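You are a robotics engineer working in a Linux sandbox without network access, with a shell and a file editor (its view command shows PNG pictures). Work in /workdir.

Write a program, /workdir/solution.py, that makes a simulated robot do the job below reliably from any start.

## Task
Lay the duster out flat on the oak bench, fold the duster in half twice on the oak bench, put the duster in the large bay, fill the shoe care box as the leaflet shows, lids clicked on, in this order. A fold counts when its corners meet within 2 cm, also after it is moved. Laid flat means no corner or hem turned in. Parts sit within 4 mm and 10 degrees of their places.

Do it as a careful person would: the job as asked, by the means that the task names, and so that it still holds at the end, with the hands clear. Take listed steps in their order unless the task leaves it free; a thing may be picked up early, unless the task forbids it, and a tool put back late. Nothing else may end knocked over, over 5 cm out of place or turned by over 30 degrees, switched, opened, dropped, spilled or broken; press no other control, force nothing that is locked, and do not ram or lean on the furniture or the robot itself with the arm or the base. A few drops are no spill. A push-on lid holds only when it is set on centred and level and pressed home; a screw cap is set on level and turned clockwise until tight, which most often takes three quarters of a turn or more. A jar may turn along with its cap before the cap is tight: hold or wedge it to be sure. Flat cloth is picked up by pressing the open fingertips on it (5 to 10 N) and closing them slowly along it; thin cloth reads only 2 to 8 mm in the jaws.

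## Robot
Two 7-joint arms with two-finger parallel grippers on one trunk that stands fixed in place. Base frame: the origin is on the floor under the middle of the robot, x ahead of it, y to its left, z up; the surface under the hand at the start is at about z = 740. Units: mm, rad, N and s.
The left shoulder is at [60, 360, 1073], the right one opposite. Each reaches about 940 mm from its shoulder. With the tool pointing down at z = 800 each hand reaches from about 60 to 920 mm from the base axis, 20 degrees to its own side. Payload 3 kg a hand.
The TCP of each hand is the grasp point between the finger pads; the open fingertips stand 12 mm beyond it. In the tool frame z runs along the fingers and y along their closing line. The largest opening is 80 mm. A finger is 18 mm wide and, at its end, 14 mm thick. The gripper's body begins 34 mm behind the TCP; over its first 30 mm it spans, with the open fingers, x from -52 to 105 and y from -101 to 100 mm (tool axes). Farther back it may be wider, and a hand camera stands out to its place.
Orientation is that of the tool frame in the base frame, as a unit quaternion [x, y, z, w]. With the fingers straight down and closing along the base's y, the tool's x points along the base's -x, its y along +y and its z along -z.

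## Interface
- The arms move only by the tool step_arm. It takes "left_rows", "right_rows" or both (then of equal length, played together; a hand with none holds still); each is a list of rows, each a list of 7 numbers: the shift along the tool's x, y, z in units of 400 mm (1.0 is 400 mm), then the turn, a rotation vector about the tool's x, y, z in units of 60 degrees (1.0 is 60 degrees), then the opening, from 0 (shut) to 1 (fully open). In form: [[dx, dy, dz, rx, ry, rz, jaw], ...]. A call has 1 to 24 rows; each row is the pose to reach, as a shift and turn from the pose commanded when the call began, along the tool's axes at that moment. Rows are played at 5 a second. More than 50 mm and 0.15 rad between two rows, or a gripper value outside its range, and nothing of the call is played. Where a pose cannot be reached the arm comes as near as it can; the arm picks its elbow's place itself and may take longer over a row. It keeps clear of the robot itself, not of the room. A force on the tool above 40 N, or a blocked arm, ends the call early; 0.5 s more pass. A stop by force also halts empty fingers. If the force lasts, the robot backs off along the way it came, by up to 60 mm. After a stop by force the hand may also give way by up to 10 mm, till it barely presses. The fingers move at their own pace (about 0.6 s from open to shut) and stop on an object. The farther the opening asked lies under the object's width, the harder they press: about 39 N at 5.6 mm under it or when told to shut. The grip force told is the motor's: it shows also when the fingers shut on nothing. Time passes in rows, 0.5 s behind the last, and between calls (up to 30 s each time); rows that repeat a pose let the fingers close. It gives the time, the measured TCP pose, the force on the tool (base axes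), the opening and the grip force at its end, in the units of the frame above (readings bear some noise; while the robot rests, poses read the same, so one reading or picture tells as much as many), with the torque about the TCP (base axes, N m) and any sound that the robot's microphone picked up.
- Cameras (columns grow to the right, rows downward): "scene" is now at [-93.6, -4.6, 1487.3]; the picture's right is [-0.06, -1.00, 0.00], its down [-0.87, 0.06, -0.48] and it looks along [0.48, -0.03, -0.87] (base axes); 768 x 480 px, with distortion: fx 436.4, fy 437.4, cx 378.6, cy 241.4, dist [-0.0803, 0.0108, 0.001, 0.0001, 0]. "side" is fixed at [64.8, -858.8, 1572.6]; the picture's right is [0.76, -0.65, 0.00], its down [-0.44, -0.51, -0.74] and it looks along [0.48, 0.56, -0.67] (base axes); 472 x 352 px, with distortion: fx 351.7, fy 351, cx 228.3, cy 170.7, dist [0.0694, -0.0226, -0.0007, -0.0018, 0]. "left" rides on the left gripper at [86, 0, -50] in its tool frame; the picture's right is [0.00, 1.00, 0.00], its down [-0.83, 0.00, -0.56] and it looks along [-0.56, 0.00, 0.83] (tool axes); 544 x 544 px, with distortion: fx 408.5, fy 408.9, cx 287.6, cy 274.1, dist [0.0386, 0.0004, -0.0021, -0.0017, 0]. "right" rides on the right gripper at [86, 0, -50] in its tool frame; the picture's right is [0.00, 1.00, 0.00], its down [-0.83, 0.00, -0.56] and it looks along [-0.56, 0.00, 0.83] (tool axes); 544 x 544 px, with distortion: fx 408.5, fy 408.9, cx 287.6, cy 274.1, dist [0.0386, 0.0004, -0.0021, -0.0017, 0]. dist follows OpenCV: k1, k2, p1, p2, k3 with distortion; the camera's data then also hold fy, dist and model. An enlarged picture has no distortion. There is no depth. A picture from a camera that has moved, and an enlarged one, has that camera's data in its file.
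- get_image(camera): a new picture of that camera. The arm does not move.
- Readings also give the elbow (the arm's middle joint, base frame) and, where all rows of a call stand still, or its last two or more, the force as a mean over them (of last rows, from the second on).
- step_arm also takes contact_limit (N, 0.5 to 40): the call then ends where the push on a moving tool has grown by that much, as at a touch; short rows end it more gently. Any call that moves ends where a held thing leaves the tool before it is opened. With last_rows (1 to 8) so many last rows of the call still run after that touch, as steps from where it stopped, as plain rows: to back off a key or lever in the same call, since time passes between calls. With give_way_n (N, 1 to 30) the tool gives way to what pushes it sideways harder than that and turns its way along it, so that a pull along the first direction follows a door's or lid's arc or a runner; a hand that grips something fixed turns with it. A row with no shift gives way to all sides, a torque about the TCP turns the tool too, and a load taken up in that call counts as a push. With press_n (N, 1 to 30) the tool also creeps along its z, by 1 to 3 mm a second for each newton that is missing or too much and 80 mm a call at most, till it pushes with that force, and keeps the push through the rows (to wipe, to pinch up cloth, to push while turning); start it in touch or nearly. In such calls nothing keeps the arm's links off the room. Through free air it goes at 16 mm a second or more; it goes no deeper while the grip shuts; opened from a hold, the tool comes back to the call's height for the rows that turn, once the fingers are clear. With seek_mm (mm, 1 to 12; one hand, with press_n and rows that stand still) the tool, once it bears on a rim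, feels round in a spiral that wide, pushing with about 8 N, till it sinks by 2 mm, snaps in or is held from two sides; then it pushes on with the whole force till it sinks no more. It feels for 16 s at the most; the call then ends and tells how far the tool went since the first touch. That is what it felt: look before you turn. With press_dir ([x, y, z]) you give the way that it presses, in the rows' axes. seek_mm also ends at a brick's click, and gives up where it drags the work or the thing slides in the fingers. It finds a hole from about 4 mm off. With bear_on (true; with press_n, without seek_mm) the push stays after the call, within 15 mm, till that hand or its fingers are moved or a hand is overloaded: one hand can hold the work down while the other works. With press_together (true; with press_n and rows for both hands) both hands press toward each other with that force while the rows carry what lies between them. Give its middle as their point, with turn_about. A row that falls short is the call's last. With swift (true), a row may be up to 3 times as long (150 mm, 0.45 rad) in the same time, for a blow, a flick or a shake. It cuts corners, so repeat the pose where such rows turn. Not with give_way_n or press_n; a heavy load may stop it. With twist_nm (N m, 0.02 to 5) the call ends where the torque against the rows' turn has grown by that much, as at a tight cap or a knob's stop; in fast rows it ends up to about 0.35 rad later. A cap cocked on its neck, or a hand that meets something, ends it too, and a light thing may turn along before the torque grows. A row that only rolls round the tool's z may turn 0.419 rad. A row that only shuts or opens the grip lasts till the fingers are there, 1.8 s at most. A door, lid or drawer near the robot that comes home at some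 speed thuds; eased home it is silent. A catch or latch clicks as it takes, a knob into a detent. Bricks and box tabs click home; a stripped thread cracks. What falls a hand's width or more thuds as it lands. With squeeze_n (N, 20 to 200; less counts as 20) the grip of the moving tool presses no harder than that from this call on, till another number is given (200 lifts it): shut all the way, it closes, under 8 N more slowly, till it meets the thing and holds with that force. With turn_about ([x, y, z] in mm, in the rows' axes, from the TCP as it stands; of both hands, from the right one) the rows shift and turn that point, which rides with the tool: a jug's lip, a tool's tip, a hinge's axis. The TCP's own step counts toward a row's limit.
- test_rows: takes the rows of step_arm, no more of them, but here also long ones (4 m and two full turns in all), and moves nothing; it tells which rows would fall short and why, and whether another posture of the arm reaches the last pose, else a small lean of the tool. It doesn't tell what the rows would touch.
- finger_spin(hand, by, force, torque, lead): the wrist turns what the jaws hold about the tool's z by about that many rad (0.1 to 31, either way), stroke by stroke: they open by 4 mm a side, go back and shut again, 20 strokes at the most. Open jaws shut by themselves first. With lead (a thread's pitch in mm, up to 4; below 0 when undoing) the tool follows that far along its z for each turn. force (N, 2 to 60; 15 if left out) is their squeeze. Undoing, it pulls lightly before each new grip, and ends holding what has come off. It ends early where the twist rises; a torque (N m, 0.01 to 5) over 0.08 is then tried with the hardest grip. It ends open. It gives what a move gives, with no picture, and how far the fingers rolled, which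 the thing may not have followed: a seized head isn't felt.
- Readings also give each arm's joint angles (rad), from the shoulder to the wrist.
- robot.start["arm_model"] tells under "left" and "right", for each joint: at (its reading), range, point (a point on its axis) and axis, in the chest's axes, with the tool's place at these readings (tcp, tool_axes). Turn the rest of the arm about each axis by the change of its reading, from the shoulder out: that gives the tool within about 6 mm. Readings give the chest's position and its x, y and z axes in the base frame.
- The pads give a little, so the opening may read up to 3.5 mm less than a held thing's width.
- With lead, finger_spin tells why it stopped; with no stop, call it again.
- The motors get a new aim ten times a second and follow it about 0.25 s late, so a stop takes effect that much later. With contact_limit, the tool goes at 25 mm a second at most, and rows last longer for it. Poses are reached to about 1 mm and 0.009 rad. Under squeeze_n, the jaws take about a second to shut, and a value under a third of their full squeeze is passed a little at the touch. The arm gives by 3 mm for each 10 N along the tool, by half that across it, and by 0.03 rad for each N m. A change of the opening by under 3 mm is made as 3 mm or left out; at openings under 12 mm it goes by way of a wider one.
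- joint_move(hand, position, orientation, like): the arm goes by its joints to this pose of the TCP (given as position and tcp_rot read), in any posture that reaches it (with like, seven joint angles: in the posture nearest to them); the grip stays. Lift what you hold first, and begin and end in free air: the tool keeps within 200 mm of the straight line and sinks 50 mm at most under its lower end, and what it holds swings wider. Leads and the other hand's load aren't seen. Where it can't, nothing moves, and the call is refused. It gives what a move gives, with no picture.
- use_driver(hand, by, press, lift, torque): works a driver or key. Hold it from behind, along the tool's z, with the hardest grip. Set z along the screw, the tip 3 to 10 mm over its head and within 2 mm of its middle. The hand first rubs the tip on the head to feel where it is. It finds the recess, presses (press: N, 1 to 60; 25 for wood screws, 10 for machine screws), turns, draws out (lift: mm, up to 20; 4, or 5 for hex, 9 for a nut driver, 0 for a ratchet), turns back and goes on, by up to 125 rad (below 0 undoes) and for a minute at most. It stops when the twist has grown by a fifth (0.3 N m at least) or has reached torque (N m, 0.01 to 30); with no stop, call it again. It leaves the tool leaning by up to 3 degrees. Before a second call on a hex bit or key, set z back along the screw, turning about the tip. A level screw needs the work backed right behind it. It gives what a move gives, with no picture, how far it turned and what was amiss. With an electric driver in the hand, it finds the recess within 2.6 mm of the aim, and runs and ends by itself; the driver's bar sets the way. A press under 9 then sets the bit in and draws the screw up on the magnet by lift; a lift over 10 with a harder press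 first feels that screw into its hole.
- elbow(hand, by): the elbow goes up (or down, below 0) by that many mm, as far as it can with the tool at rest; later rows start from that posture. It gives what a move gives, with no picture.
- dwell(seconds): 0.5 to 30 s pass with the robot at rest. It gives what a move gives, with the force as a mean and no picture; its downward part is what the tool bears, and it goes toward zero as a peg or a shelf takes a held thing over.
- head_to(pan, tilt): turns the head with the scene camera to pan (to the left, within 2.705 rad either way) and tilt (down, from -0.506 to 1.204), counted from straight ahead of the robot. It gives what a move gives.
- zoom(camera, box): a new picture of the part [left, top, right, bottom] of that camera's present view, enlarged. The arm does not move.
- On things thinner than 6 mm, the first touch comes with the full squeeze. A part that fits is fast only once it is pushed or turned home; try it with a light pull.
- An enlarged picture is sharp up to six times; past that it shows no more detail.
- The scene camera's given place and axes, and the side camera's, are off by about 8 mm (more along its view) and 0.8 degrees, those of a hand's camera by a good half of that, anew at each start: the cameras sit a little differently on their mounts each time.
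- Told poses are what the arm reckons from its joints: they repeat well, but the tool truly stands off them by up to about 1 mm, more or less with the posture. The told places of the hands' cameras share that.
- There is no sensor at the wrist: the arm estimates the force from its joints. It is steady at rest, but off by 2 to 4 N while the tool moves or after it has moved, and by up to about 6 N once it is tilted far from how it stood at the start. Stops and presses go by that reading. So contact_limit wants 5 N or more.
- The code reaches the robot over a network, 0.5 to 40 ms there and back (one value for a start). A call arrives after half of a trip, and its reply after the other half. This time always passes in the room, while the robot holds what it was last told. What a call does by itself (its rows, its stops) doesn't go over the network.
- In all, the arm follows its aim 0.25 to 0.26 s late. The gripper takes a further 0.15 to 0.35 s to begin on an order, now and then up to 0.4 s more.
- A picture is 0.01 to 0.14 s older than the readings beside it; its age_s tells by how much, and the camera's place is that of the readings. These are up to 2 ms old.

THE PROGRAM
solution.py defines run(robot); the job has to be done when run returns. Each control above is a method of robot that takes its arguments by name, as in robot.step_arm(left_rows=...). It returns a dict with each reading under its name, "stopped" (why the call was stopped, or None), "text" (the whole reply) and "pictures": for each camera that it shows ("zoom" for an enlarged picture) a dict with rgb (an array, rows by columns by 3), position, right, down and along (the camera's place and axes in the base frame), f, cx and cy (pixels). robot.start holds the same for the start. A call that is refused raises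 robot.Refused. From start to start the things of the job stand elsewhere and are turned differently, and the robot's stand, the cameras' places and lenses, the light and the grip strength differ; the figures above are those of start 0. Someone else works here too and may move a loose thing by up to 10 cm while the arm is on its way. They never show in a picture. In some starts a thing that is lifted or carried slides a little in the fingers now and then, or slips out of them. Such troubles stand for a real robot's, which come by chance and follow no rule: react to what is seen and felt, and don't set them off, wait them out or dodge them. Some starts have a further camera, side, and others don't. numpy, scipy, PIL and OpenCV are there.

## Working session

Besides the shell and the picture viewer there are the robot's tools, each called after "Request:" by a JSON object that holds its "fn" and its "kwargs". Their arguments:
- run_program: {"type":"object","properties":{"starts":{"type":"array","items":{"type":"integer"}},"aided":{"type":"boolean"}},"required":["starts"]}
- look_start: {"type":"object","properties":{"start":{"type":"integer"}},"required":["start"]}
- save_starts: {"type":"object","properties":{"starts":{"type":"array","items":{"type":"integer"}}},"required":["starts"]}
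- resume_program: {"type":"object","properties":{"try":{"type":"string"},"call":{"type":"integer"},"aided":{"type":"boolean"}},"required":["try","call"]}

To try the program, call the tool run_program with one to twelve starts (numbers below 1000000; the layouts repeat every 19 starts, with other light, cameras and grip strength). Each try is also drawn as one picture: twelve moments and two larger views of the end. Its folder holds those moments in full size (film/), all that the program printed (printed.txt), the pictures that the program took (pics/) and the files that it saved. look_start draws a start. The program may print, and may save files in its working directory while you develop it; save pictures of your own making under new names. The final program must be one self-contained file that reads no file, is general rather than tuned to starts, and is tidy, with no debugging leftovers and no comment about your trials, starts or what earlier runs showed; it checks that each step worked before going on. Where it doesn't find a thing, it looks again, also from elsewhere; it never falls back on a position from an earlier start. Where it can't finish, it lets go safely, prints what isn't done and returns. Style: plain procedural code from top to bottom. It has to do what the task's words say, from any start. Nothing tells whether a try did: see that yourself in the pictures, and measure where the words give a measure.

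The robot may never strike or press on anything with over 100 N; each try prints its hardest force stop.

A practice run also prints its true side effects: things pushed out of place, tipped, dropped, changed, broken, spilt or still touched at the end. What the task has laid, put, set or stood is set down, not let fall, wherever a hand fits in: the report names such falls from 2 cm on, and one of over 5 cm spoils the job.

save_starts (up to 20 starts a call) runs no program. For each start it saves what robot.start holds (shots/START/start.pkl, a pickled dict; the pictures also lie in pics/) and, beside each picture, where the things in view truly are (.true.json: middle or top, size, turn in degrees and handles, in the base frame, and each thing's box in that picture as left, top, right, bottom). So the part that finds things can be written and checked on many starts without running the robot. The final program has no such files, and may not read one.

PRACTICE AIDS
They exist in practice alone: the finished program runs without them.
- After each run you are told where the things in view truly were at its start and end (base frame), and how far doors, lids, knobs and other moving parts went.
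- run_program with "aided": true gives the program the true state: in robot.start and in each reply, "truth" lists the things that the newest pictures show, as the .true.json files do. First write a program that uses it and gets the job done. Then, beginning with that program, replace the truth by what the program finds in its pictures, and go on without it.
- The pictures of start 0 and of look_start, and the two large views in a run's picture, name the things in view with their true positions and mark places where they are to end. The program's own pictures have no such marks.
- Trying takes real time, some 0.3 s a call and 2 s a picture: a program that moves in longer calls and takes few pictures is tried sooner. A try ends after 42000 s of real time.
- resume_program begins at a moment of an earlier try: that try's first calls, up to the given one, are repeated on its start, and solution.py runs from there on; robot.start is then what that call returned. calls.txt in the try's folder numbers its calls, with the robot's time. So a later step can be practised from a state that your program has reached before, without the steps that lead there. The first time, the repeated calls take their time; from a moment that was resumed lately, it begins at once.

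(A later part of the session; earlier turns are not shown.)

```bash
cd /workdir && cat src/d_work.py
```

```text
# ---------------------------------------------------------------- handling the duster

def has_cloth(hand):
    return now.jaw[hand] == 0 and opening(hand) > 0.6


def carry(ways, step=45.0):
    """A move with cloth in the hands."""
    go(ways, step)
    if any(not has_cloth(hand) or np.linalg.norm(position(hand) - way[-1][0]) > 15 for hand, way in ways.items()):
        raise Stuck('the duster slipped or caught')


def rolled(turn, way, degrees):
    """The rotation with the finger on the side of a bearing raised."""
    return Rot.from_rotvec(np.radians(degrees) * unit(way + 90)) * turn


def drawn_back(p, turn):
    """The rotation, tipped so that the wrist stays clear of the trunk."""
    return Rot.from_rotvec([0, np.arcsin(np.clip((380 - p[0]) / 210, 0, 0.65)), 0]) * turn


def touch_down(grips, jaw, height):
    travel({hand: [(at(p, BENCH + 60), leaned(hand, p, turn), jaw)] for hand, (p, turn) in grips.items()})
    go({hand: [(at(p, BENCH + height), None, None)] for hand, (p, _) in grips.items()}, step=25)


def pinched(hands, thickest):
    """Whether all these hands have a hem; if not, they let go again."""
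    if any(now.reading[hand + '_gripper_force'] < 25 for hand in hands):
        stay(hands, 2, 0, squeeze_n=60)
    note('pinched', [(hand, position(hand), opening(hand)) for hand in hands])
    if all(0.6 < opening(hand) < thickest for hand in hands):
        return rise(hands, 4)
    let_fall(hands, 40)
    return False


def pinch(grips):
    """Presses the open fingertips on the cloth and closes them along it."""
    touch_down(grips, 40, 16)
    play({hand: [(position(hand), now.turn[hand], jaw) for jaw in (40, 40, 40, 0)] for hand in grips},
         press_n=7, squeeze_n=60)
    return pinched(list(grips), 14)


def pinch_from_outside(grips, way):
    """Pinches two layers without shifting them: the finger on the cloth stands still, the other one comes in."""
    touch_down(grips, 44, 19)
    start = {hand: position(hand) for hand in grips}
    steps = [(44, 0)] * 2 + [(jaw, 44 - jaw - lag) for jaw in np.linspace(44, 12, 7) for lag in (16 / 3, 0)][1:]
    steps += [(0, 32)] * 2
    while steps:
        if play({hand: [(at(start[hand] - 0.55 * shift * unit(way), position(hand)[2]), now.turn[hand], jaw)
                        for jaw, shift in steps] for hand in grips}, press_n=7, squeeze_n=60):
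            break
        steps = [step for step in steps[1:] if step[0] < max(opening(hand) for hand in grips) - 1][:-1]
    return pinched(list(grips), 14)


def let_fall(hands, jaw, wipe=np.zeros(3), lift=100):
    """Opens the fingers on the bench, strokes the hem down if told to, and rises."""
    play({hand: [(position(hand), now.turn[hand], jaw)] * 2
          + [(position(hand) + wipe * t, now.turn[hand], jaw) for t in (0.2, 0.4, 0.6, 0.8, 1) if wipe.any()]
          + [(position(hand) + wipe + lift * t * UP, now.turn[hand], jaw) for t in (0.2, 0.6, 1)] for hand in hands})


def work_place():
    """The middle of the far hem of a duster that is spread between the box and the tray."""
    right, left = placed(BOX_RIM[:, :3], now.box)[:, 1].max() + 165, now.tray[:, 1].min() - 180
    x = min(now.edge + 305, max(660, now.edge + 285), now.leaflet[0] - 100)
    return np.array([x, min(max(40, right), left), BENCH])


def raised_tip(hand, first, tip):
    """A tip of the outline in a first picture, found again by a hand's camera and placed at its true height."""
    pic = picture(hand)
    note_keep(hand[0], pic)
    rim = outline(pic, tip.at, 110)
    best, least = tip, 7.0
    for other in tips(rim) if rim is not None else []:
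        slopes = [(view['at'] - t.at) / (view['at'][2] - t.at[2]) for view, t in ((first, tip), (pic, other))]
        gap, closing = other.at - tip.at, slopes[0] - slopes[1]
        height = np.clip(gap @ closing / (closing @ closing + 0.02), 0, 25)
        miss = np.linalg.norm(gap - height * closing)
        if miss < least and abs(wrap(other.inward - tip.inward)) < 40:
            other.at = other.at + height * slopes[1]
            other.inward += wrap(tip.inward - other.inward) / 2
            best, least = other, miss
    note_corner('tip %s %s' % (_fmt([least, best.inward, *best.hems]), _fmt([tip.flaw, tip.inward])), best.at)
    return best


def take_corner(hand, way, across):
    """Pinches the corner that sticks out farthest along a bearing: across its first hem, or else by its point."""
    for deeper in (0, 2, 4, 0):
        pic, rim = look_at_duster()
        found = [tip for tip in tips(rim) if tip.flaw < 6] or tips(rim)
        if not found:
            break
        tip = max(found, key=lambda tip: tip.at @ unit(way) - 5 * tip.flaw)
        turn = leaned(hand, tip.at, facing(tip.inward + (-45 if across else 90)))
        travel({hand: [(at(tip.at, BENCH + 160), turn, 40)]})
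        travel({hand: [(at(tip.at, BENCH + 105), None, None)]})
        tip = raised_tip(hand, pic, tip)
        if across:
            heading = tip.hems[0] - 8
            if pinch({hand: (tip.at + 14 * unit(heading) + (11 + deeper) * unit(heading + 90), facing(heading))}):
                return
        elif pinch({hand: (tip.at + (11 + deeper) * unit(tip.inward), facing(tip.inward + 90))}):
            return
        park(hand)
    raise Stuck('no corner of the duster could be picked up')


def lay_out(headings):
    """Hangs the duster from two corners, pulls their hem taut and draws it over the bench's edge onto the bench."""
    far, y, _ = work_place()

    def held_at(x, half, z):
        return {hand: (p, drawn_back(p, facing(headings[hand])), None)
                for hand in HANDS for p in [np.array([x, y + SIDE[hand] * half, BENCH + z])]}

    x = now.edge + 130
    carry(together({hand: (position(hand) + 120 * UP, None, None) for hand in HANDS},
                   held_at(x, 92, 355), held_at(x, 107, 355)), 38)
    go(together(held_at(x, 146, 355)), step=10, contact_limit=7)
    half = apart(position('left'), position('right')) / 2 - 3
    note('span', 2 * half + 6)
    way = [(now.edge - 25, 355), (now.edge - 25, 245), (now.edge + 30, 160), (now.edge + 110, 90), (far - 60, 55), (far, 22)]
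    carry(together(*(held_at(x, half, z) for x, z in way)), 32)
    let_fall(HANDS, 36)
    now.duster = np.array([far - 135, y, BENCH])


def smooth_corner(hand, way):
    """Presses down the ridge that a hand has left beneath it in a hem which faces along a bearing."""
    p, out = at(position(hand), BENCH), unit(way)
    go({hand: [(p + 11 * out + z * UP, None, 0) for z in (50, 30)]})
    go({hand: [(p + 5 * out + 24 * UP, None, None), (p + out + 14 * UP, None, None)]}, step=4)
    stay([hand], 3, press_n=6)
    move(hand, p + 110 * UP, jaw=60)


def spread_duster():
    """Lays the duster out flat and gives its outline."""
    take_corner('left', -45, across=False)
    p = position('left')
    carry({'left': [(p + 70 * UP, None, None), (at(p + [30, 155, 0], BENCH + 110), facing(-70), None)]}, 35)
    take_corner('right', -105, across=True)
    lay_out({'left': 68, 'right': 65})
    smooth_corner('right', -25)
    park(*HANDS)
    flat = folded_as(DUSTER, DUSTER, 2)
    if flat is None:
        raise Stuck('the duster does not lie flat')
    return flat


def fold_forward(flat):
    """Folds the near half onto the far one and gives the strip's outline."""
    near_right, far_right, far_left, near_left = flat.corners
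    way = bearing(near_left - near_right) - 90
    corners, ahead = {'left': near_left, 'right': near_right}, unit(way)
    inward = {hand: way - 90 * SIDE[hand] for hand in HANDS}
    for deeper in (0, 1, 2):
        travel({hand: [(at(p + 25 * ahead, BENCH + 140), facing(inward[hand]), 40)] for hand, p in corners.items()})
        corners = {hand: corner_seen(hand, p, (way, inward[hand])) for hand, p in corners.items()}
        if any(p is None for p in corners.values()):
            raise Stuck('the duster is not where it was')
        if pinch({hand: (p + (12 + deeper) * ahead + 15 * unit(inward[hand]), facing(inward[hand]))
                  for hand, p in corners.items()}):
            break
    else:
        raise Stuck("the duster's hem could not be picked up")

    def arc(corners, share):
        middle, across = (corners['left'] + corners['right']) / 2, unit(bearing(corners['left'] - corners['right']))
        ends = {hand: middle + SIDE[hand] * half * across - 25 * unit(bearing(across) - 90) for hand in HANDS}
        return {hand: [(at(start[hand] * (1 - t) + end * t, BENCH + 15 + 6 * t + 105 * abs(np.sin(np.pi * t)) ** 0.9), None, None)
                       for t in share] for hand, end in ends.items()}

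    # The pinch has drawn the whole duster nearer, so its far corners are looked at again on the way.
    start = {hand: position(hand) for hand in HANDS}
    half = apart(*start.values()) / 2 + 1.5
    corners = {'left': far_left - 17 * ahead, 'right': far_right - 17 * ahead}
    carry(arc(corners, np.arange(1, 12) / 16))
    for hand, p in corners.items():
        seen = corner_seen(hand, p, (way + 180, inward[hand]), 3, 35)
        note('guess', hand, None if seen is None else p - seen)
        corners[hand] = p if seen is None else seen
    carry(arc(corners, np.arange(12, 17) / 16))
    let_fall(HANDS, 36, 50 * ahead - 2 * UP)
    park(*HANDS)
    now.duster = now.duster + 55 * ahead
    strip = folded_as(DUSTER / 2 - 2, DUSTER, 4)
    if strip is None:
        raise Stuck('the first fold is not even')
    return strip


def fold_back(strip, hemmed):
    """Lifts the strip by its far end, lays half of it backwards, puts that end on the other and gives the outline."""
    way, folded, side = strip.yaw, HANDS[hemmed == 'left'], SIDE[hemmed]
    corners = {'right': strip.corners[1], 'left': strip.corners[2]}
    pitch, gap, d = (({hemmed: 10, folded: 10}, 105, 22), ({folded: 28, hemmed: 5}, 91, 20))[variant() // 2 % 2]
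    turns = {hand: facing(way - 90 * SIDE[hand], pitch[hand]) for hand in HANDS}
    for deeper in (0, 2, 4):
        middle = (corners['left'] + corners['right']) / 2
        travel({hand: [(at(middle + 56 * unit(way + 90 * SIDE[hand]) - 12 * unit(way), BENCH + 140), turns[hand], 44)]
                for hand in HANDS})
        corners = {hand: corner_seen(hand, p, (way + 180, way - 90 * SIDE[hand])) for hand, p in corners.items()}
        if any(p is None for p in corners.values()):
            raise Stuck('the duster is not where it was')
        width = apart(*corners.values())
        margin = {hemmed: min(d, width - gap - 7)}
        margin[folded] = width - gap - margin[hemmed]
        note('width', width)
        if pinch_from_outside({hand: (p - (14 + deeper) * unit(way) + margin[hand] * unit(way - 90 * SIDE[hand]),
                                      rolled(turns[hand], way, 2)) for hand, p in corners.items()}, way):
            break
    else:
        raise Stuck("the duster's end could not be picked up")
    note_hand(hemmed, 'pinched2'); note_hand(folded, '')
    half = apart(position('left'), position('right')) / 2 - 1

    def held_at(middle, z, way=0.0):
        return {hand: (p, drawn_back(p, facing(way - 90 * SIDE[hand], pitch[hand])), None)
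                for hand in HANDS for p in [at(middle + half * unit(way + 90 * SIDE[hand]), BENCH + z)]}

    middle, top, ahead = (position('left') + position('right')) / 2, work_place() + [20, 0, 0], unit(0)
    carry(together(held_at(middle, 90, way), held_at(middle - 70 * ahead, 210, way),
                   held_at(middle - 70 * ahead, 305, way), *[held_at(top, 305)] * 5), 35)
    note('hang', opening(folded), opening(hemmed))
    way = [(0, 290), (60, 260), (130, 205), (200, 150), (245, 125), (190, 122), (140, 108), (115, 101)]
    carry(together(*(held_at(top - back * ahead, z) for back, z in way)), 25)
    guess = top + [-35, side * (half + margin[hemmed]), 0]
    free = corner_seen(hemmed, guess, (-90 * side, 180))
    note('guess', free is not None and guess - free)
    if free is None:
        note_hand(hemmed, 'nofree'); note_cloth('nofree')
        raise Stuck("the duster's free end does not lie straight")
    middle, end = (position('left') + position('right')) / 2, free + [-14, -side * (margin[hemmed] - 2 + half), 0]
    carry(together(*(held_at(middle * (1 - t) + end * t, 24 + 77 * np.cos(np.pi / 2 * t) ** 0.9)
                     for t in np.linspace(0, 0.9999, 8)[1:])))
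    note_hand(hemmed, 'landed2')
    let_fall(HANDS, 36, lift=55)
    stay(HANDS, 1, 0)
    go({hand: [(at(position(hand) - 2 * ahead, BENCH + 52), None, None), (at(position(hand) + 7 * ahead, BENCH + 34), None, None)]
        for hand in HANDS}, step=20)
    go({hand: [(at(position(hand), BENCH + 20), None, None)] for hand in HANDS}, step=8)
    stay(HANDS, 3, press_n=7)
    note('pressed', position(hemmed) - free, [opening(hand) for hand in HANDS])
    go({hand: [(position(hand) + 60 * UP, None, None), (position(hand) + [0, 30 * SIDE[hand], 90], None, 80)] for hand in HANDS})
    park(*HANDS)
    now.duster = free + [-70, -70 * side, 0]
    packet = folded_as(DUSTER / 2, DUSTER / 2 + 2, 8)
    if packet is None:
        raise Stuck('the second fold is not even')
    return packet


def slide_duster(hand, shape, goal, heading, turn):
    """Slides and turns the folded duster on the bench under two fingertips."""
    travel({hand: [(at(shape.middle, BENCH + 110), facing(heading), 80)]})
    move(hand, at(shape.middle, BENCH + 25), step=30)
    p, rows = position(hand), min(20, int(max(abs(turn) / 6, apart(shape.middle, goal) / 18)) + 2)
    play({hand: [(p + at(goal - shape.middle, 0) * t, facing(heading + turn * min(1, t / 0.85)), 80)
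                 for t in np.r_[0, 0, np.linspace(0, 1, rows + 1)]]}, press_n=6)
    rise([hand], 70)
    park(hand)
    now.duster = goal


def turn_strip(strip, hemmed):
    hand = HANDS[hemmed == 'left']
    slide_duster(hand, strip, work_place() - [125, 0, 0], strip.yaw, 90 * SIDE[hemmed] - strip.yaw)
    strip = folded_as(DUSTER, DUSTER / 2 - 2, 4)
    if strip is None:
        raise Stuck('the first fold has come apart')
    return strip


def stow_duster(packet):
    """Slides the folded duster beside the bay, its fold toward it, and draws it in over the wall by that fold."""
    look_at_bench()
    bay, yaw = placed(BAY, now.box)[0], now.box[3]
    slant = next((s for s in range(0, 20) if (bay + 222 * unit(yaw + s + 90))[0] + 76 * np.abs(unit(yaw + s)).sum()
                  < now.leaflet[0] - 12), 20)
    start, facing_way = bay + 222 * unit(yaw + slant + 90), yaw + slant + 90
    note('slant', slant, start)
    for _ in range(3):
        if apart(packet.middle, start) < 12 and abs(facing_way - packet.yaw) < 7:
            break
        slide_duster('right', packet, start, 25 - (facing_way - packet.yaw) / 2, facing_way - packet.yaw)
        packet = folded_as(DUSTER / 2, DUSTER / 2 + 2, 8, facing_way)
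        if packet is None:
            raise Stuck('the folded duster has come apart')

    fold, way = (packet.corners[0] + packet.corners[3]) / 2, packet.yaw
    for deeper in (0, 2, 4):
        travel({'right': [(at(fold, BENCH + 120), facing(way - 90), 30)]})
        pic = picture('right')
        note_keep('r', pic)
        rim = outline(pic, fold, 110, 8)
        line = None if rim is None else hem(rim, fold, way + 90, -45, 45)
        if line is None:
            raise Stuck('the duster is not where it was')
        note('spine', crossing(line, (fold, unit(way))) - fold, bearing(line[1]) - way - 90)
        fold = crossing(line, (fold, unit(way)))
        touch_down({'right': (fold + (8 + deeper) * unit(way), rolled(facing(way - 90), way + 180, 3))}, 30, 20 - deeper / 2)
        stay(['right'], 2, 0, squeeze_n=60)
        if pinched(['right'], 14):
            break
    else:
        raise Stuck('the folded duster could not be picked up')
    way = [(105, 75, 1), (50, 75, 1), (5, 57, 0.7), (-46, 41, 0.3), (-66, 29, 0)]
    carry({'right': [(at(position('right') - 10 * unit(facing_way), BENCH + 50), facing(yaw + slant), None)]
           + [(at(bay + y * unit(yaw + slant * share + 90), BENCH + z), facing(yaw + slant * share), None)
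              for y, z, share in way]}, 22)
    let_fall(['right'], 30)
    park('right')
    now.duster = bay
    packet = folded_as(DUSTER / 2, DUSTER / 2 + 2, 14, yaw + 90)
    note('in bay', packet and placed(packet.corners - bay, [0, 0, 0, -yaw])[:, :2])
```

```bash
cd /workdir && cat src/e_parts.py dev/hook.py dev/y1.py dev/y3.py dev/build.sh dev/lg.sh dev/stub.py
```

```text
# ---------------------------------------------------------------- the parts

def obstacles(but):
    """Points on the tops of the tray's rim and of all parts but one."""
    points = [now.tray]
    for (kind, colour), pose in now.parts.items():
        if (kind, colour) != but:
            rim = frame(-60, 60, -19, 19, 0, 20) if kind == 'brush' else ring(PARTS[kind].width / 2 + 0.5, 0)
            points.append(placed(rim[:, :3], pose))
    return np.vstack(points)


def clearance(p, heading, jaw, points):
    """How far an upright gripper stays from points on the tops of things."""
    x, y, z = placed(points - p, [0, 0, 0, -heading]).T
    blocks = ((-9, 9, jaw / 2, jaw / 2 + 14, -12), (-11, 11, jaw / 2, jaw / 2 + 22, 10), (-105, 52, 0, 101, 34))
    return min(np.max([x0 - x, x - x1, y0 - abs(y), abs(y) - y1, z0 - z], axis=0).min() for x0, x1, y0, y1, z0 in blocks)


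def measure(hand, kind, pose, reach, rise=0):
    """A part's pose in a new picture of a hand's camera, or None if it is not near the guess."""
    pic = picture(hand)
    pose = np.array(pose, float)
    if kind == 'dauber':
        pose[3] = bearing(pose[:3] - pic['at'])
    found, score = fit(pic, PARTS[kind].edges, pose, (reach, reach, rise, 6 * (kind == 'brush')))
    note('measure', hand, kind, found, 'moved', found - pose, score, truth(kind, found))
    return found if score > 0.3 else None


def grip_point(kind, pose, shift=0.0):
    return pose[:3] + shift * unit(pose[3]) + (12 - PARTS[kind].depth) * UP


def pick(hand, name, heading=None, pitch=0.0):
    kind = name[0]
    part, pose, shift = PARTS[kind], now.parts[name], 0.0
    jaw = part.width + (12 if kind != 'dauber' else 16)
    if heading is None:
        points = obstacles(name)
        if kind == 'brush':
            options = [(wrap(pose[3] + h, 0), s) for h in (0, 180) for s in (0, -10, 10, -20, 20)]
        else:
            options = [(h, 0) for h in range(-75, 76, 5)]
        heading, shift = max(options, key=lambda o: min(clearance(grip_point(kind, pose, o[1]), o[0], jaw, points), 9)
                             - 0.01 * abs(o[0]) - 0.03 * abs(o[1]))
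        note('heading', heading, shift, clearance(grip_point(kind, pose, shift), heading, jaw, points))
    turn = facing(heading, pitch)
    hover = grip_point(kind, pose, shift) + 85 * UP
    travel({hand: [(at(position(hand), max(position(hand)[2], hover[2])), None, None), (hover, turn, jaw)]})
    pose = measure(hand, kind, pose, 10)
    if kind == 'brush':
        turn = facing(wrap(pose[3], heading, 180))
    p = grip_point(kind, pose, shift)
    move(hand, p + 25 * UP, turn)
    move(hand, p)
    settle(hand)
    set_jaws(hand, 0)
    note('gripped', hand, opening(hand), position(hand) - p, now.reading[hand + '_contact_force'])
    now.parts[name] = pose
    return pose[:3] - position(hand)


def fetch(name, relay):
    """The left hand brings a part from the tray to where the right hand reaches it."""
    kind = name[0]
    part = PARTS[kind]
    offset = pick('left', name)
    start, turn = position('left'), rotation('left')
    lift = {'tin': 30, 'lid': 25, 'brush': 25, 'dauber': 40}[kind] + 40
    top = at(relay, BENCH + part.height)
    go({'left': [(start + lift * UP, None, None), (at(top - offset, start[2] + lift), None, None), (top - offset + 12 * UP, None, None)]})
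    note('carried', opening('left'))
    settle('left')
    move('left', top - offset - 0.3 * UP, step=5)
    set_jaws('left', part.width + 16)
    now.parts[name] = np.r_[top, now.parts[name][3]]
    travel({'left': [(position('left') + 60 * UP, None, None), ([480, 330, BENCH + 170], facing(0), None)]})


def look_at_box():
    pic = picture('right')
    box, score = fit(pic, BOX, now.box, (3, 3, 0, 1.5))
    note('box', box, box - now.box, score)
    now.box = box
    return pic


def stow(name):
    kind, colour = name
    part = PARTS[kind]
    pitch = 35.0 if kind == 'dauber' else 0.0
    heading = {'brush': wrap(now.parts[name][3], 90, 180), 'dauber': 30}.get(kind, now.box[3] + 36)
    offset = rotation('right').inv().apply(0 * UP)
    offset = pick('right', name, heading, pitch)
    offset = rotation('right').inv().apply(offset)
    measure('right', kind, now.parts[name], 3, 3)
    if kind == 'brush':
        heading = now.box[3] + 90
    turn = facing(heading, pitch)
    local = {'tin': now.wells.get(colour), 'lid': now.wells.get(colour), 'brush': TROUGH, 'dauber': now.holes.get(colour)}[kind]
    height = {'tin': 29, 'lid': 31, 'brush': 45, 'dauber': 98}[kind]
    top = at(placed(local, now.box)[0], BENCH + height)
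    p = top - turn.apply(offset)
    over = at(p, BENCH + 36 + 12 + part.height - turn.apply(offset)[2]) + 25 * UP
    go({'right': [(at(position('right'), over[2]), None, None), (over, turn, None)]})
    held = np.r_[position('right') + rotation('right').apply(offset), heading]
    measure('right', kind, held, 3, 3)
    sink = {'tin': 8, 'lid': 8, 'brush': 14, 'dauber': 28}[kind]
    move('right', p + (sink + 5) * UP)
    settle('right')
    move('right', p - 1.0 * UP, step=3, contact_limit=7)
    note('lowered', position('right') - p, now.reading['right_contact_force'])
    if position('right')[2] - p[2] > 3.5 and kind != 'lid':
        play({'right': [(position('right'), rotation('right'), 0)] * 3}, press_n=9, seek_mm=4,
             press_dir=rotation('right').inv().apply(-UP).tolist())
        note('sought', position('right') - p, now.reading['right_contact_force'])
        move('right', at(position('right'), p[2] - 1), step=3, contact_limit=7)
        note('lowered', position('right') - p, now.reading['right_contact_force'])
    if kind == 'lid':
        play({'right': [(position('right'), rotation('right'), 0)] * 6}, press_n=30)
        note('pressed', position('right') - p, now.reading['right_contact_force'])
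    set_jaws('right', part.width + (5 if kind in ('tin', 'lid') else 10))
    move('right', position('right') + 30 * UP)
    travel({'right': [(at(placed([80, 0, 0], now.box)[0], BENCH + 150 + 40 * (kind == 'dauber')), facing(now.box[3] + 20), 80)]})
    look_at_box()
    now.parts[name] = np.r_[top, heading]
    measure('right', kind, now.parts[name], 4, 5)


import os, re, sys, time, json, pickle, traceback
_log = open('log.txt', 'w')
_t0 = time.time()
NAME = {'tin': 'polish tin', 'lid': 'polish lid', 'brush': 'shining brush', 'dauber': 'polish dauber'}
def _fmt(x):
    if isinstance(x, np.ndarray): x = x.tolist()
    if isinstance(x, (float, np.floating)): return ('%.2f' if abs(x) < 1 else '%.1f') % x
    if isinstance(x, (list, tuple)): return '[' + ','.join(_fmt(v) for v in x) + ']'
    return str(x)
def note(*a):
    _log.write('%d|%.0f ' % (_dev.calls, _dev.time) + ' '.join(_fmt(x) for x in a) + '\n'); _log.flush()
_dev = SimpleNamespace(calls=0, time=0, truth=[], pics=0)
def startno():
    m = re.search(r'start(\d+)', os.getcwd())
    return int(m.group(1)) if m else int(os.environ.get('MOCK', 0))
def true_things(name): return [x for x in _dev.truth if x['name'] == NAME.get(name, name)]
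def truth(kind, near):
    t = true_things(kind)
    if not t: return ''
    t = min(t, key=lambda x: apart(x['centre'], near))
    return 'true-est ' + _fmt([t['centre'][0] - near[0], t['centre'][1] - near[1], t['foot_top_z'][1] - near[2]]) + ' tilt %s' % t['tilt']
class _Wrap:
    def __init__(s, robot): s._r = robot; s.start = robot.start; s.Refused = robot.Refused
    def __getattr__(s, name):
        def call(**kw):
            r = getattr(s._r, name)(**kw); _dev.calls += 1; _dev.time = r.get('time', _dev.time)
            if r.get('pictures'):
                _dev.pics += 1
                t = r.get('truth'); _dev.truth = (t['things'] if isinstance(t, dict) else t) or []
            elif name != 'test_rows':
                extra = [l for l in r['text'].split('\n') if l and not l.startswith(('left_', 'right_', 'time', 'chest', 'head', 'left joints', 'right joints', 'stops so far')) and 'as much as was asked' not in l]
                if extra: note('  TEXT', ' / '.join(e[:230] for e in extra))
            return r
        return call
def note_save():
    pickle.dump({k: v for k, v in vars(now).items() if k not in ('robot', 'reading')}, open('state_%03d.pkl' % _dev.calls, 'wb'))
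def _load(robot, f):
    vars(now).update(pickle.load(open('/workdir/runs/' + f, 'rb'))); now.robot, now.reading = robot, robot.start
def _begin(robot):
    now.robot, now.reading = robot, robot.start
    now.turn = {hand: rotation(hand) for hand in HANDS}; now.jaw = {hand: 80 for hand in HANDS}
    now.mount = {camera: np.zeros(6) for camera in ('left', 'right', 'scene')}
def note_keep(name, pic):
    d = {k: v for k, v in pic.items() if isinstance(k, str)}; d['truth'] = _dev.truth
    pickle.dump(d, open('my_%03d%s.pkl' % (_dev.calls, name), 'wb'))
def note_corner(tag, p):
    d = true_things('duster')
    if not d: return note('corner', tag, p)
    c = np.array(d[0]['own_corners']); near = [i for i in range(4) if apart(c[i], p) < 40]
    note('corner', tag, p, 'true-est', ['c%d' % i + _fmt((c[i] - p).round().astype(int)) for i in near])
def _layers(d):
    c = np.array(d[0]['own_corners'], float)
    return c[[1, 2, 3, 0]] if _dev.side < 0 else c[[2, 1, 0, 3]]   # top, bottom, second, third
def _cloth():
    d = true_things('duster')
    if not d: return ''
    c = np.array(d[0]['own_corners']); pairs = [(i, j) for i in range(4) for j in range(i)]
    far = max(np.linalg.norm(c[i] - c[j]) for i, j in pairs); flat = max(apart(c[i], c[j]) for i, j in pairs); l = _layers(d)
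    m = [1, -_dev.side, 1]
    if far < 80: return 'SPREAD %.0f/%.0f' % (far, flat) + _fmt((placed(l[:3] - l[3], [0, 0, 0, -_dev.yaw]) * m).round().astype(int)) + ' z%d' % l[3][2]
    if d[0]['lies_open'] < 0.6 and apart(c[0], c[1]) < 70: return 'FOLD1 L' + _fmt(placed(c[1] - c[0], [0, 0, 0, -_dev.yaw])[0].round().astype(int)) + ' R' + _fmt(placed(c[2] - c[3], [0, 0, 0, -_dev.yaw])[0].round().astype(int)) + _fmt(c[[0, 3], 2].astype(int))
    return 'OPEN %s ' % d[0]['lies_open'] + _fmt(c.astype(int))
_dev.yaw = 0; _dev.side = -1
def note_sheet(s):
    if s is not None: _dev.yaw = s.yaw
    note(_cloth(), s and (s.sides.round().astype(int), round(s.stray), round(s.yaw)))
def note_cloth(tag):
    note_keep('d', close_up(now.duster, 240)); note(tag, _cloth())
def note_hand(hand, tag):
    note_keep(hand[0], picture(hand)); d = true_things('duster')
    if d:
        c = np.array(d[0]['own_corners']); p = at(position(hand), BENCH)
        c = _layers(d); note(tag, ['TB23'[i] + _fmt(((c[i] - p) * [1, -_dev.side, 1]).round().astype(int)) for i in (0, 3, 2, 1) if apart(c[i], p) < 85])
def variant(): return STARTS.index(startno()) if startno() in globals().get('STARTS', []) else 0
_run = globals().get('run')
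def print(*a): note('PRINT', *a)
def run(robot):
    try: (globals().get('main') or _run)(_Wrap(robot))
    except Exception:
        note(traceback.format_exc())
    note('END real', time.time() - _t0)
STARTS = [152, 153, 154, 155, 156, 157, 158, 159, 161, 163, 164, 167]
def main(robot):
    try:
        _begin(robot); survey(); note('edge', now.edge, now.leaflet, work_place(), 'VARIANT', variant() % 4); note_save()
        hemmed = HANDS[1 - variant() % 2]; _dev.side = SIDE[hemmed]
        flat = spread_duster(); note_save()
        strip = fold_forward(flat); note_save()
        strip = turn_strip(strip, hemmed); note_save()
        packet = fold_back(strip, hemmed); note_save()
        stow_duster(packet); note_save()
    except Stuck as e: note('STUCK', e)
STARTS = [171, 172, 173, 174, 175, 176, 177, 178, 180, 182, 183, 186]
def rel(tag):
    for hand, (t, l) in (('left', (1, 0)), ('right', (2, 3))):
        note_keep(hand[0], picture(hand)); d = true_things('duster')
        if not d: continue
        c = np.array(d[0]['own_corners'], float); p = at(position(hand), BENCH)
        f = lambda q: _fmt(np.array([(q - p)[1] * SIDE[hand], -(q - p)[0], q[2] - BENCH]).round().astype(int))
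        note(tag, hand[0], 'T' + f(c[t]), '3' + f(c[l]), 'open', opening(hand), 'z', position(hand)[2])
def main(robot):
    try:
        _begin(robot); survey()
        kind, roll, pitch = [('sym', 1, 0), ('sym', 2.5, 0), ('sym', 4, 0), ('sym', 2.5, 10), ('creep', 3.5, 0), ('creep', 3.5, 10)][variant() % 6]
        note('VARIANT', kind, roll, pitch)
        strip = fold_forward(spread_duster()); note_save()
        c = np.array(true_things('duster')[0]['own_corners'], float); way = bearing(c[0] - c[3]) - 90
        out = {hand: way + 90 * SIDE[hand] for hand in HANDS}
        grips = {hand: (at(c[i], BENCH) - 14 * unit(out[hand]) - 21 * unit(way), rolled(facing(way, -pitch), out[hand], roll)) for hand, i in (('left', 0), ('right', 3))}
        touch_down(grips, 44, 19)
        m0 = {h: np.array(now.reading[h + '_moment']) for h in HANDS}
        stay(HANDS, 4, press_n=7)
        note('touch', [(position(h)[2], force(h)[2], (now.reading[h + '_moment'][0] - m0[h][0]) * SIDE[h]) for h in HANDS])
        start = {hand: position(hand) for hand in HANDS}
        steps = [(44, 0), (0, 0)] if kind == 'sym' else [(44, 0)] + [(jaw, 44 - jaw - lag) for jaw in np.linspace(44, 12, 7) for lag in (16 / 3, 0)][1:] + [(0, 32)] * 2
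        while steps:
            if play({hand: [(at(start[hand] - 0.55 * shift * unit(out[hand]), position(hand)[2]), now.turn[hand], jaw) for jaw, shift in steps] for hand in HANDS}, press_n=7, squeeze_n=60): break
            steps = [step for step in steps[1:] if step[0] < max(opening(hand) for hand in HANDS) - 1][:-1]
        stay(HANDS, 2, 0, squeeze_n=60); rise(HANDS, 4); rel('PIN')
        go({hand: [(position(hand) + 70 * UP - 25 * unit(out[hand]), None, None)] for hand in HANDS}, step=25); rel('UP')
    except Stuck as e: note('STUCK', e)
#!/bin/bash
# usage: dev/build.sh [extra experiment file]
cd /workdir; cat src/[a-z]_*.py dev/hook.py $@ > solution.py; python3 -m py_compile solution.py && echo built
#!/bin/bash
# usage: lg.sh run pattern [width]
for d in $(ls -d /workdir/runs/$1_start* | sort -V); do echo "== ${d##*_}"; grep -E "$2" $d/log.txt | sed -E 's/\.0+\b//g; s/^[0-9]*\|[0-9]* //' | cut -c1-${3:-170}; done
"""kinematic mock with the duster's perception stubbed out: catches python errors and row-limit violations"""
exec(open('/workdir/dev/replay.py').read().split("os.makedirs('/tmp/mockrun'")[0])
from types import SimpleNamespace
os.makedirs('/tmp/mockrun', exist_ok=True); os.chdir('/tmp/mockrun')
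for start in sys.argv[2:]:
    os.environ['MOCK'] = start; m = Replay(sys.argv[1]); g = {}; exec(open('/workdir/solution.py').read(), g)
    def folded_as(length, width, z, yaw=0.0):
        c = g['placed'](np.array([[-1, -1, 0], [1, -1, 0], [1, 1, 0], [-1, 1, 0]]) * [length / 2, width / 2, 0], [*g['now'].duster[:2], 742, yaw])
        s = SimpleNamespace(corners=c, middle=c.mean(0), stray=3, sides=np.array([length, width] * 2), yaw=yaw); g['note_sheet'](s); return s
    g['folded_as'] = folded_as; g['corner_seen'] = lambda hand, p, *a: np.array(p); g['hem'] = lambda rim, p, way, *a: (p, g['unit'](way))
    real = g['outline']; g['outline'] = lambda *a: real(*a) if len(a) < 4 or a[3] != 8 else np.zeros((5, 3))
    g['run'](m); print(start, 'ok', round(m.st['time'], 1))
    print(''.join(l[:200].rstrip('\n') + '\n' for l in open('log.txt').readlines()[-int(os.environ.get('N', 12)):]))
```

```bash
cd /workdir && ls -d runs/020* && grep -vE "^[0-9|]* (spot|mount|found)" $(ls -d runs/020*|head -1)/log.txt | sed -E 's/\.0+\b//g' | cut -c1-190 | awk 'NR<22 || (NR>40 && NR<62) || NR>88'
```

```text
runs/020_start2
runs/020_start9
3|4 tray 628.3 353.7 238.2 284.5 89.4
5|4 box [644.6,-273.2,740,-7.3] 0.66
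25|24 tray 657 368 240 294 90
26|24 ===== [tin,cream]
26|24 heading -35 0 9.6
28|30 measure left tin [560.7,366,765.5,0] moved [0,0.06,0,0] 0.57 true-est [-0.74,2,0.47] tilt 0
34|36 gripped left 50.2 [-0.84,0.62,0.67] [0,-0.30,-0.10]
35|40 carried 50.2
43|50 measure right tin [391.4,3.3,761,0] moved [-1.6,3.3,0,0] 0.61 true-est [1.6,-1.3,0] tilt 0
49|57 gripped right 50.6 [0.12,0.29,-0.20] [0.20,-2,0.80]
50|57 measure right tin [390.3,4.6,761.7,0] moved [-1.1,1.2,0.66,0] 0.62 true-est [1.7,-0.56,-0.66] tilt 0
52|61 measure right tin [739.3,-341.8,834.4,28.7] moved [-0.75,1.1,0.66,0] 0.70 true-est [1.7,-0.23,-0.36] tilt 0
57|66 lowered [0.04,0.54,-0.20] [0,-0.60,1]
61|70 box [677.8,-267.8,740,-7.3] [0.44,0.19,0,-0.04] 0.72
62|70 measure right tin [739.2,-340.8,771.3,28.7] moved [-1.2,1.7,2.3,0] 0.77 true-est [1.8,-1.2,-2.3] tilt 0
62|70 ===== [tin,brown]
62|70 heading 50 0 7.3
64|72 measure left tin [561,441.1,766.5,0] moved [0.12,0.25,0,0] 0.85 true-est [-0.95,1.9,-0.47] tilt 0
70|79 gripped left 50.4 [0.65,-0.05,0.03] [-0.80,-0.30,0]
71|82 carried 50.4
79|93 measure right tin [392.6,1,761,0] moved [-0.38,1,0,0] 0.86 true-est [1.4,0,0] tilt 0
134|153 box [677.6,-267.8,740,-7.3] [-0.12,0.06,0,0] 0.70
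135|153 measure right lid [740.3,-340.6,774.8,28.7] moved [-0.56,1.9,3.8,0] 0.83 true-est [1.7,-1.4,-2.8] tilt 0
135|153 ===== [lid,brown]
135|153 heading -50 0 2.8
137|155 measure left lid [645.8,291.1,755.1,0] moved [0.12,0.62,0,0] 0.80 true-est [-0.82,1.9,-0.12] tilt 0
143|161 gripped left 55 [-0.02,-0.28,0.18] [0.10,-0.40,-0.60]
144|164 carried 55
152|175 measure right lid [391.1,2.7,750,0] moved [-1.9,2.7,0,0] 0.77 true-est [0.94,-0.69,0] tilt 0
158|181 gripped right 55 [-0.36,-0.19,-0.80] [0.20,-1.1,-0.20]
159|181 measure right lid [389.8,3.6,751.7,0] moved [-1.2,0.94,1.7,0] 0.77 true-est [1.2,-0.62,-0.69] tilt 0
161|184 measure right lid [748.7,-275.4,826.7,28.7] moved [-1.1,0.69,1.8,0] 0.72 true-est [1.3,-0.58,-0.68] tilt 0
164|188 lowered [-0.08,0.45,1.3] [-0.70,-0.50,3.1]
165|189   TEXT heard: snap
165|189 pressed [1.4,0.85,-2.8] [-10.1,-1.9,28.5]
169|194 box [677.5,-267.4,740,-7.3] [-0.19,0.44,0,-0.06] 0.70
170|194 measure right lid [749,-276.2,773,28.7] moved [-0.06,0.75,2,0] 0.74 true-est [2,-0.80,-0.97] tilt 0
170|194 ===== [brush,brown]
170|194 heading 88.8 -20 15.3
172|198 measure left brush [719.7,326.5,782,89.7] moved [1.4,0.38,0,0.89] 0.68 true-est [-1.7,1.5,0] tilt 0
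178|204 gripped left 37.4 [0.72,-0,0.20] [0.90,0.90,-0.90]
179|208 carried 37.4
264|316 measure right dauber [821.6,-202,905.5,29.2] moved [1.1,1.6,1.2,0] 0.49 true-est [-0.59,-1,-1.5] tilt 1
269|322 lowered [-0.03,-0.31,4.5] [-1.3,-1.2,1.2]
270|339   TEXT the right tool went since the first touch: [2.9, 2.2, -1.4]
270|339 sought [3,1.5,-1.4] [-4.5,-2.2,8]
271|340 lowered [2.8,1.2,-1.5] [-5.6,-1.8,7.2]
275|344 box [679.2,-266.7,740,-7.4] [1.8,0.56,0,0.10] 0.49
276|344 measure right dauber [825.2,-199.5,836.5,32.6] moved [4.1,2.9,-1.5,0] 0.66 true-est [-1.2,-2.5,1.5] tilt 0
276|344 END real 1422.9
```

```bash
cd /workdir && for s in 2 9; do echo == $s; grep -E "=====|lowered|sought|pressed|TEXT|heading" runs/020_start$s/log.txt | sed -E 's/\.0+\b//g; s/^[0-9]*\|[0-9]* //' | cut -c1-120 | tr '\n' ';' ; echo; done; grep -E "measure right (brush|dauber)" runs/020_start9/log.txt | cut -c1-170; tail -30 runs/020_start9/calls.txt | cut -c1-200; ls runs/020_start9 runs/020_start9/pics | head -80 | tr '\n' ' '
```

```text
== 2
===== [tin,cream];heading -35 0 9.6;lowered [0.04,0.54,-0.20] [0,-0.60,1];===== [tin,brown];heading 50 0 7.3;lowered [-0.47,0.02,-0] [-1.7,-1.7,3.6];===== [lid,cream];heading 55 0 9.1;  TEXT stopped in row 3 (left hand): the force on the tool passed its limit at 40 N (the readings are from after the sto;lowered [0.29,0.47,1.5] [-0.80,-1.9,5.6];  TEXT heard: snap;pressed [0.79,0.87,0.20] [-11.4,-1.9,29.5];===== [lid,brown];heading -50 0 2.8;lowered [-0.08,0.45,1.3] [-0.70,-0.50,3.1];  TEXT heard: snap;pressed [1.4,0.85,-2.8] [-10.1,-1.9,28.5];===== [brush,brown];heading 88.8 -20 15.3;lowered [0.57,0.57,0.10] [0.10,-1,3.6];===== [dauber,cream];heading -35 0 9.9;lowered [-0.01,-0.57,-0.20] [1.5,-1.6,3.1];===== [dauber,black];heading 0 0 61;lowered [-0.03,-0.31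,4.5] [-1.3,-1.2,1.2];  TEXT the right tool went since the first touch: [2.9, 2.2, -1.4];sought [3,1.5,-1.4] [-4.5,-2.2,8];lowered [2.8,1.2,-1.5] [-5.6,-1.8,7.2];
== 9
===== [tin,cream];heading 35 0 11.1;lowered [-0.03,-0.15,0.50] [-0.70,-0.10,0.30];===== [tin,brown];heading -50 0 7.1;    note('=====', name); fetch(name, relay); stow(name); _save();    offset = pick('right', name, heading, pitch);
50 56.9 s get_image
51 60.2 s step_arm
52 60.2 s get_image
53 61.3 s step_arm
54 62.0 s step_arm
55 62.8 s step_arm
56 63.5 s step_arm
57 65.3 s step_arm
58 66.5 s step_arm
59 67.2 s step_arm
60 68.3 s step_arm
61 68.4 s get_image
62 68.5 s get_image
63 70.8 s step_arm
64 70.8 s get_image
65 71.9 s step_arm
66 72.6 s step_arm
67 73.4 s step_arm
68 74.1 s step_arm
69 74.8 s step_arm
70 76.6 s step_arm
71 80.3 s step_arm
72 81.0 s step_arm
73 81.8 s step_arm
74 82.5 s step_arm
75 83.7 s step_arm
76 85.2 s step_arm
77 88.2 s step_arm
78 91.4 s step_arm
79 91.4 s get_image
runs/020_start9: calls.txt film.png log.txt printed.txt solution.py state_026.pkl state_062.pkl ls: cannot access 'runs/020_start9/pics': No such file or directory
```

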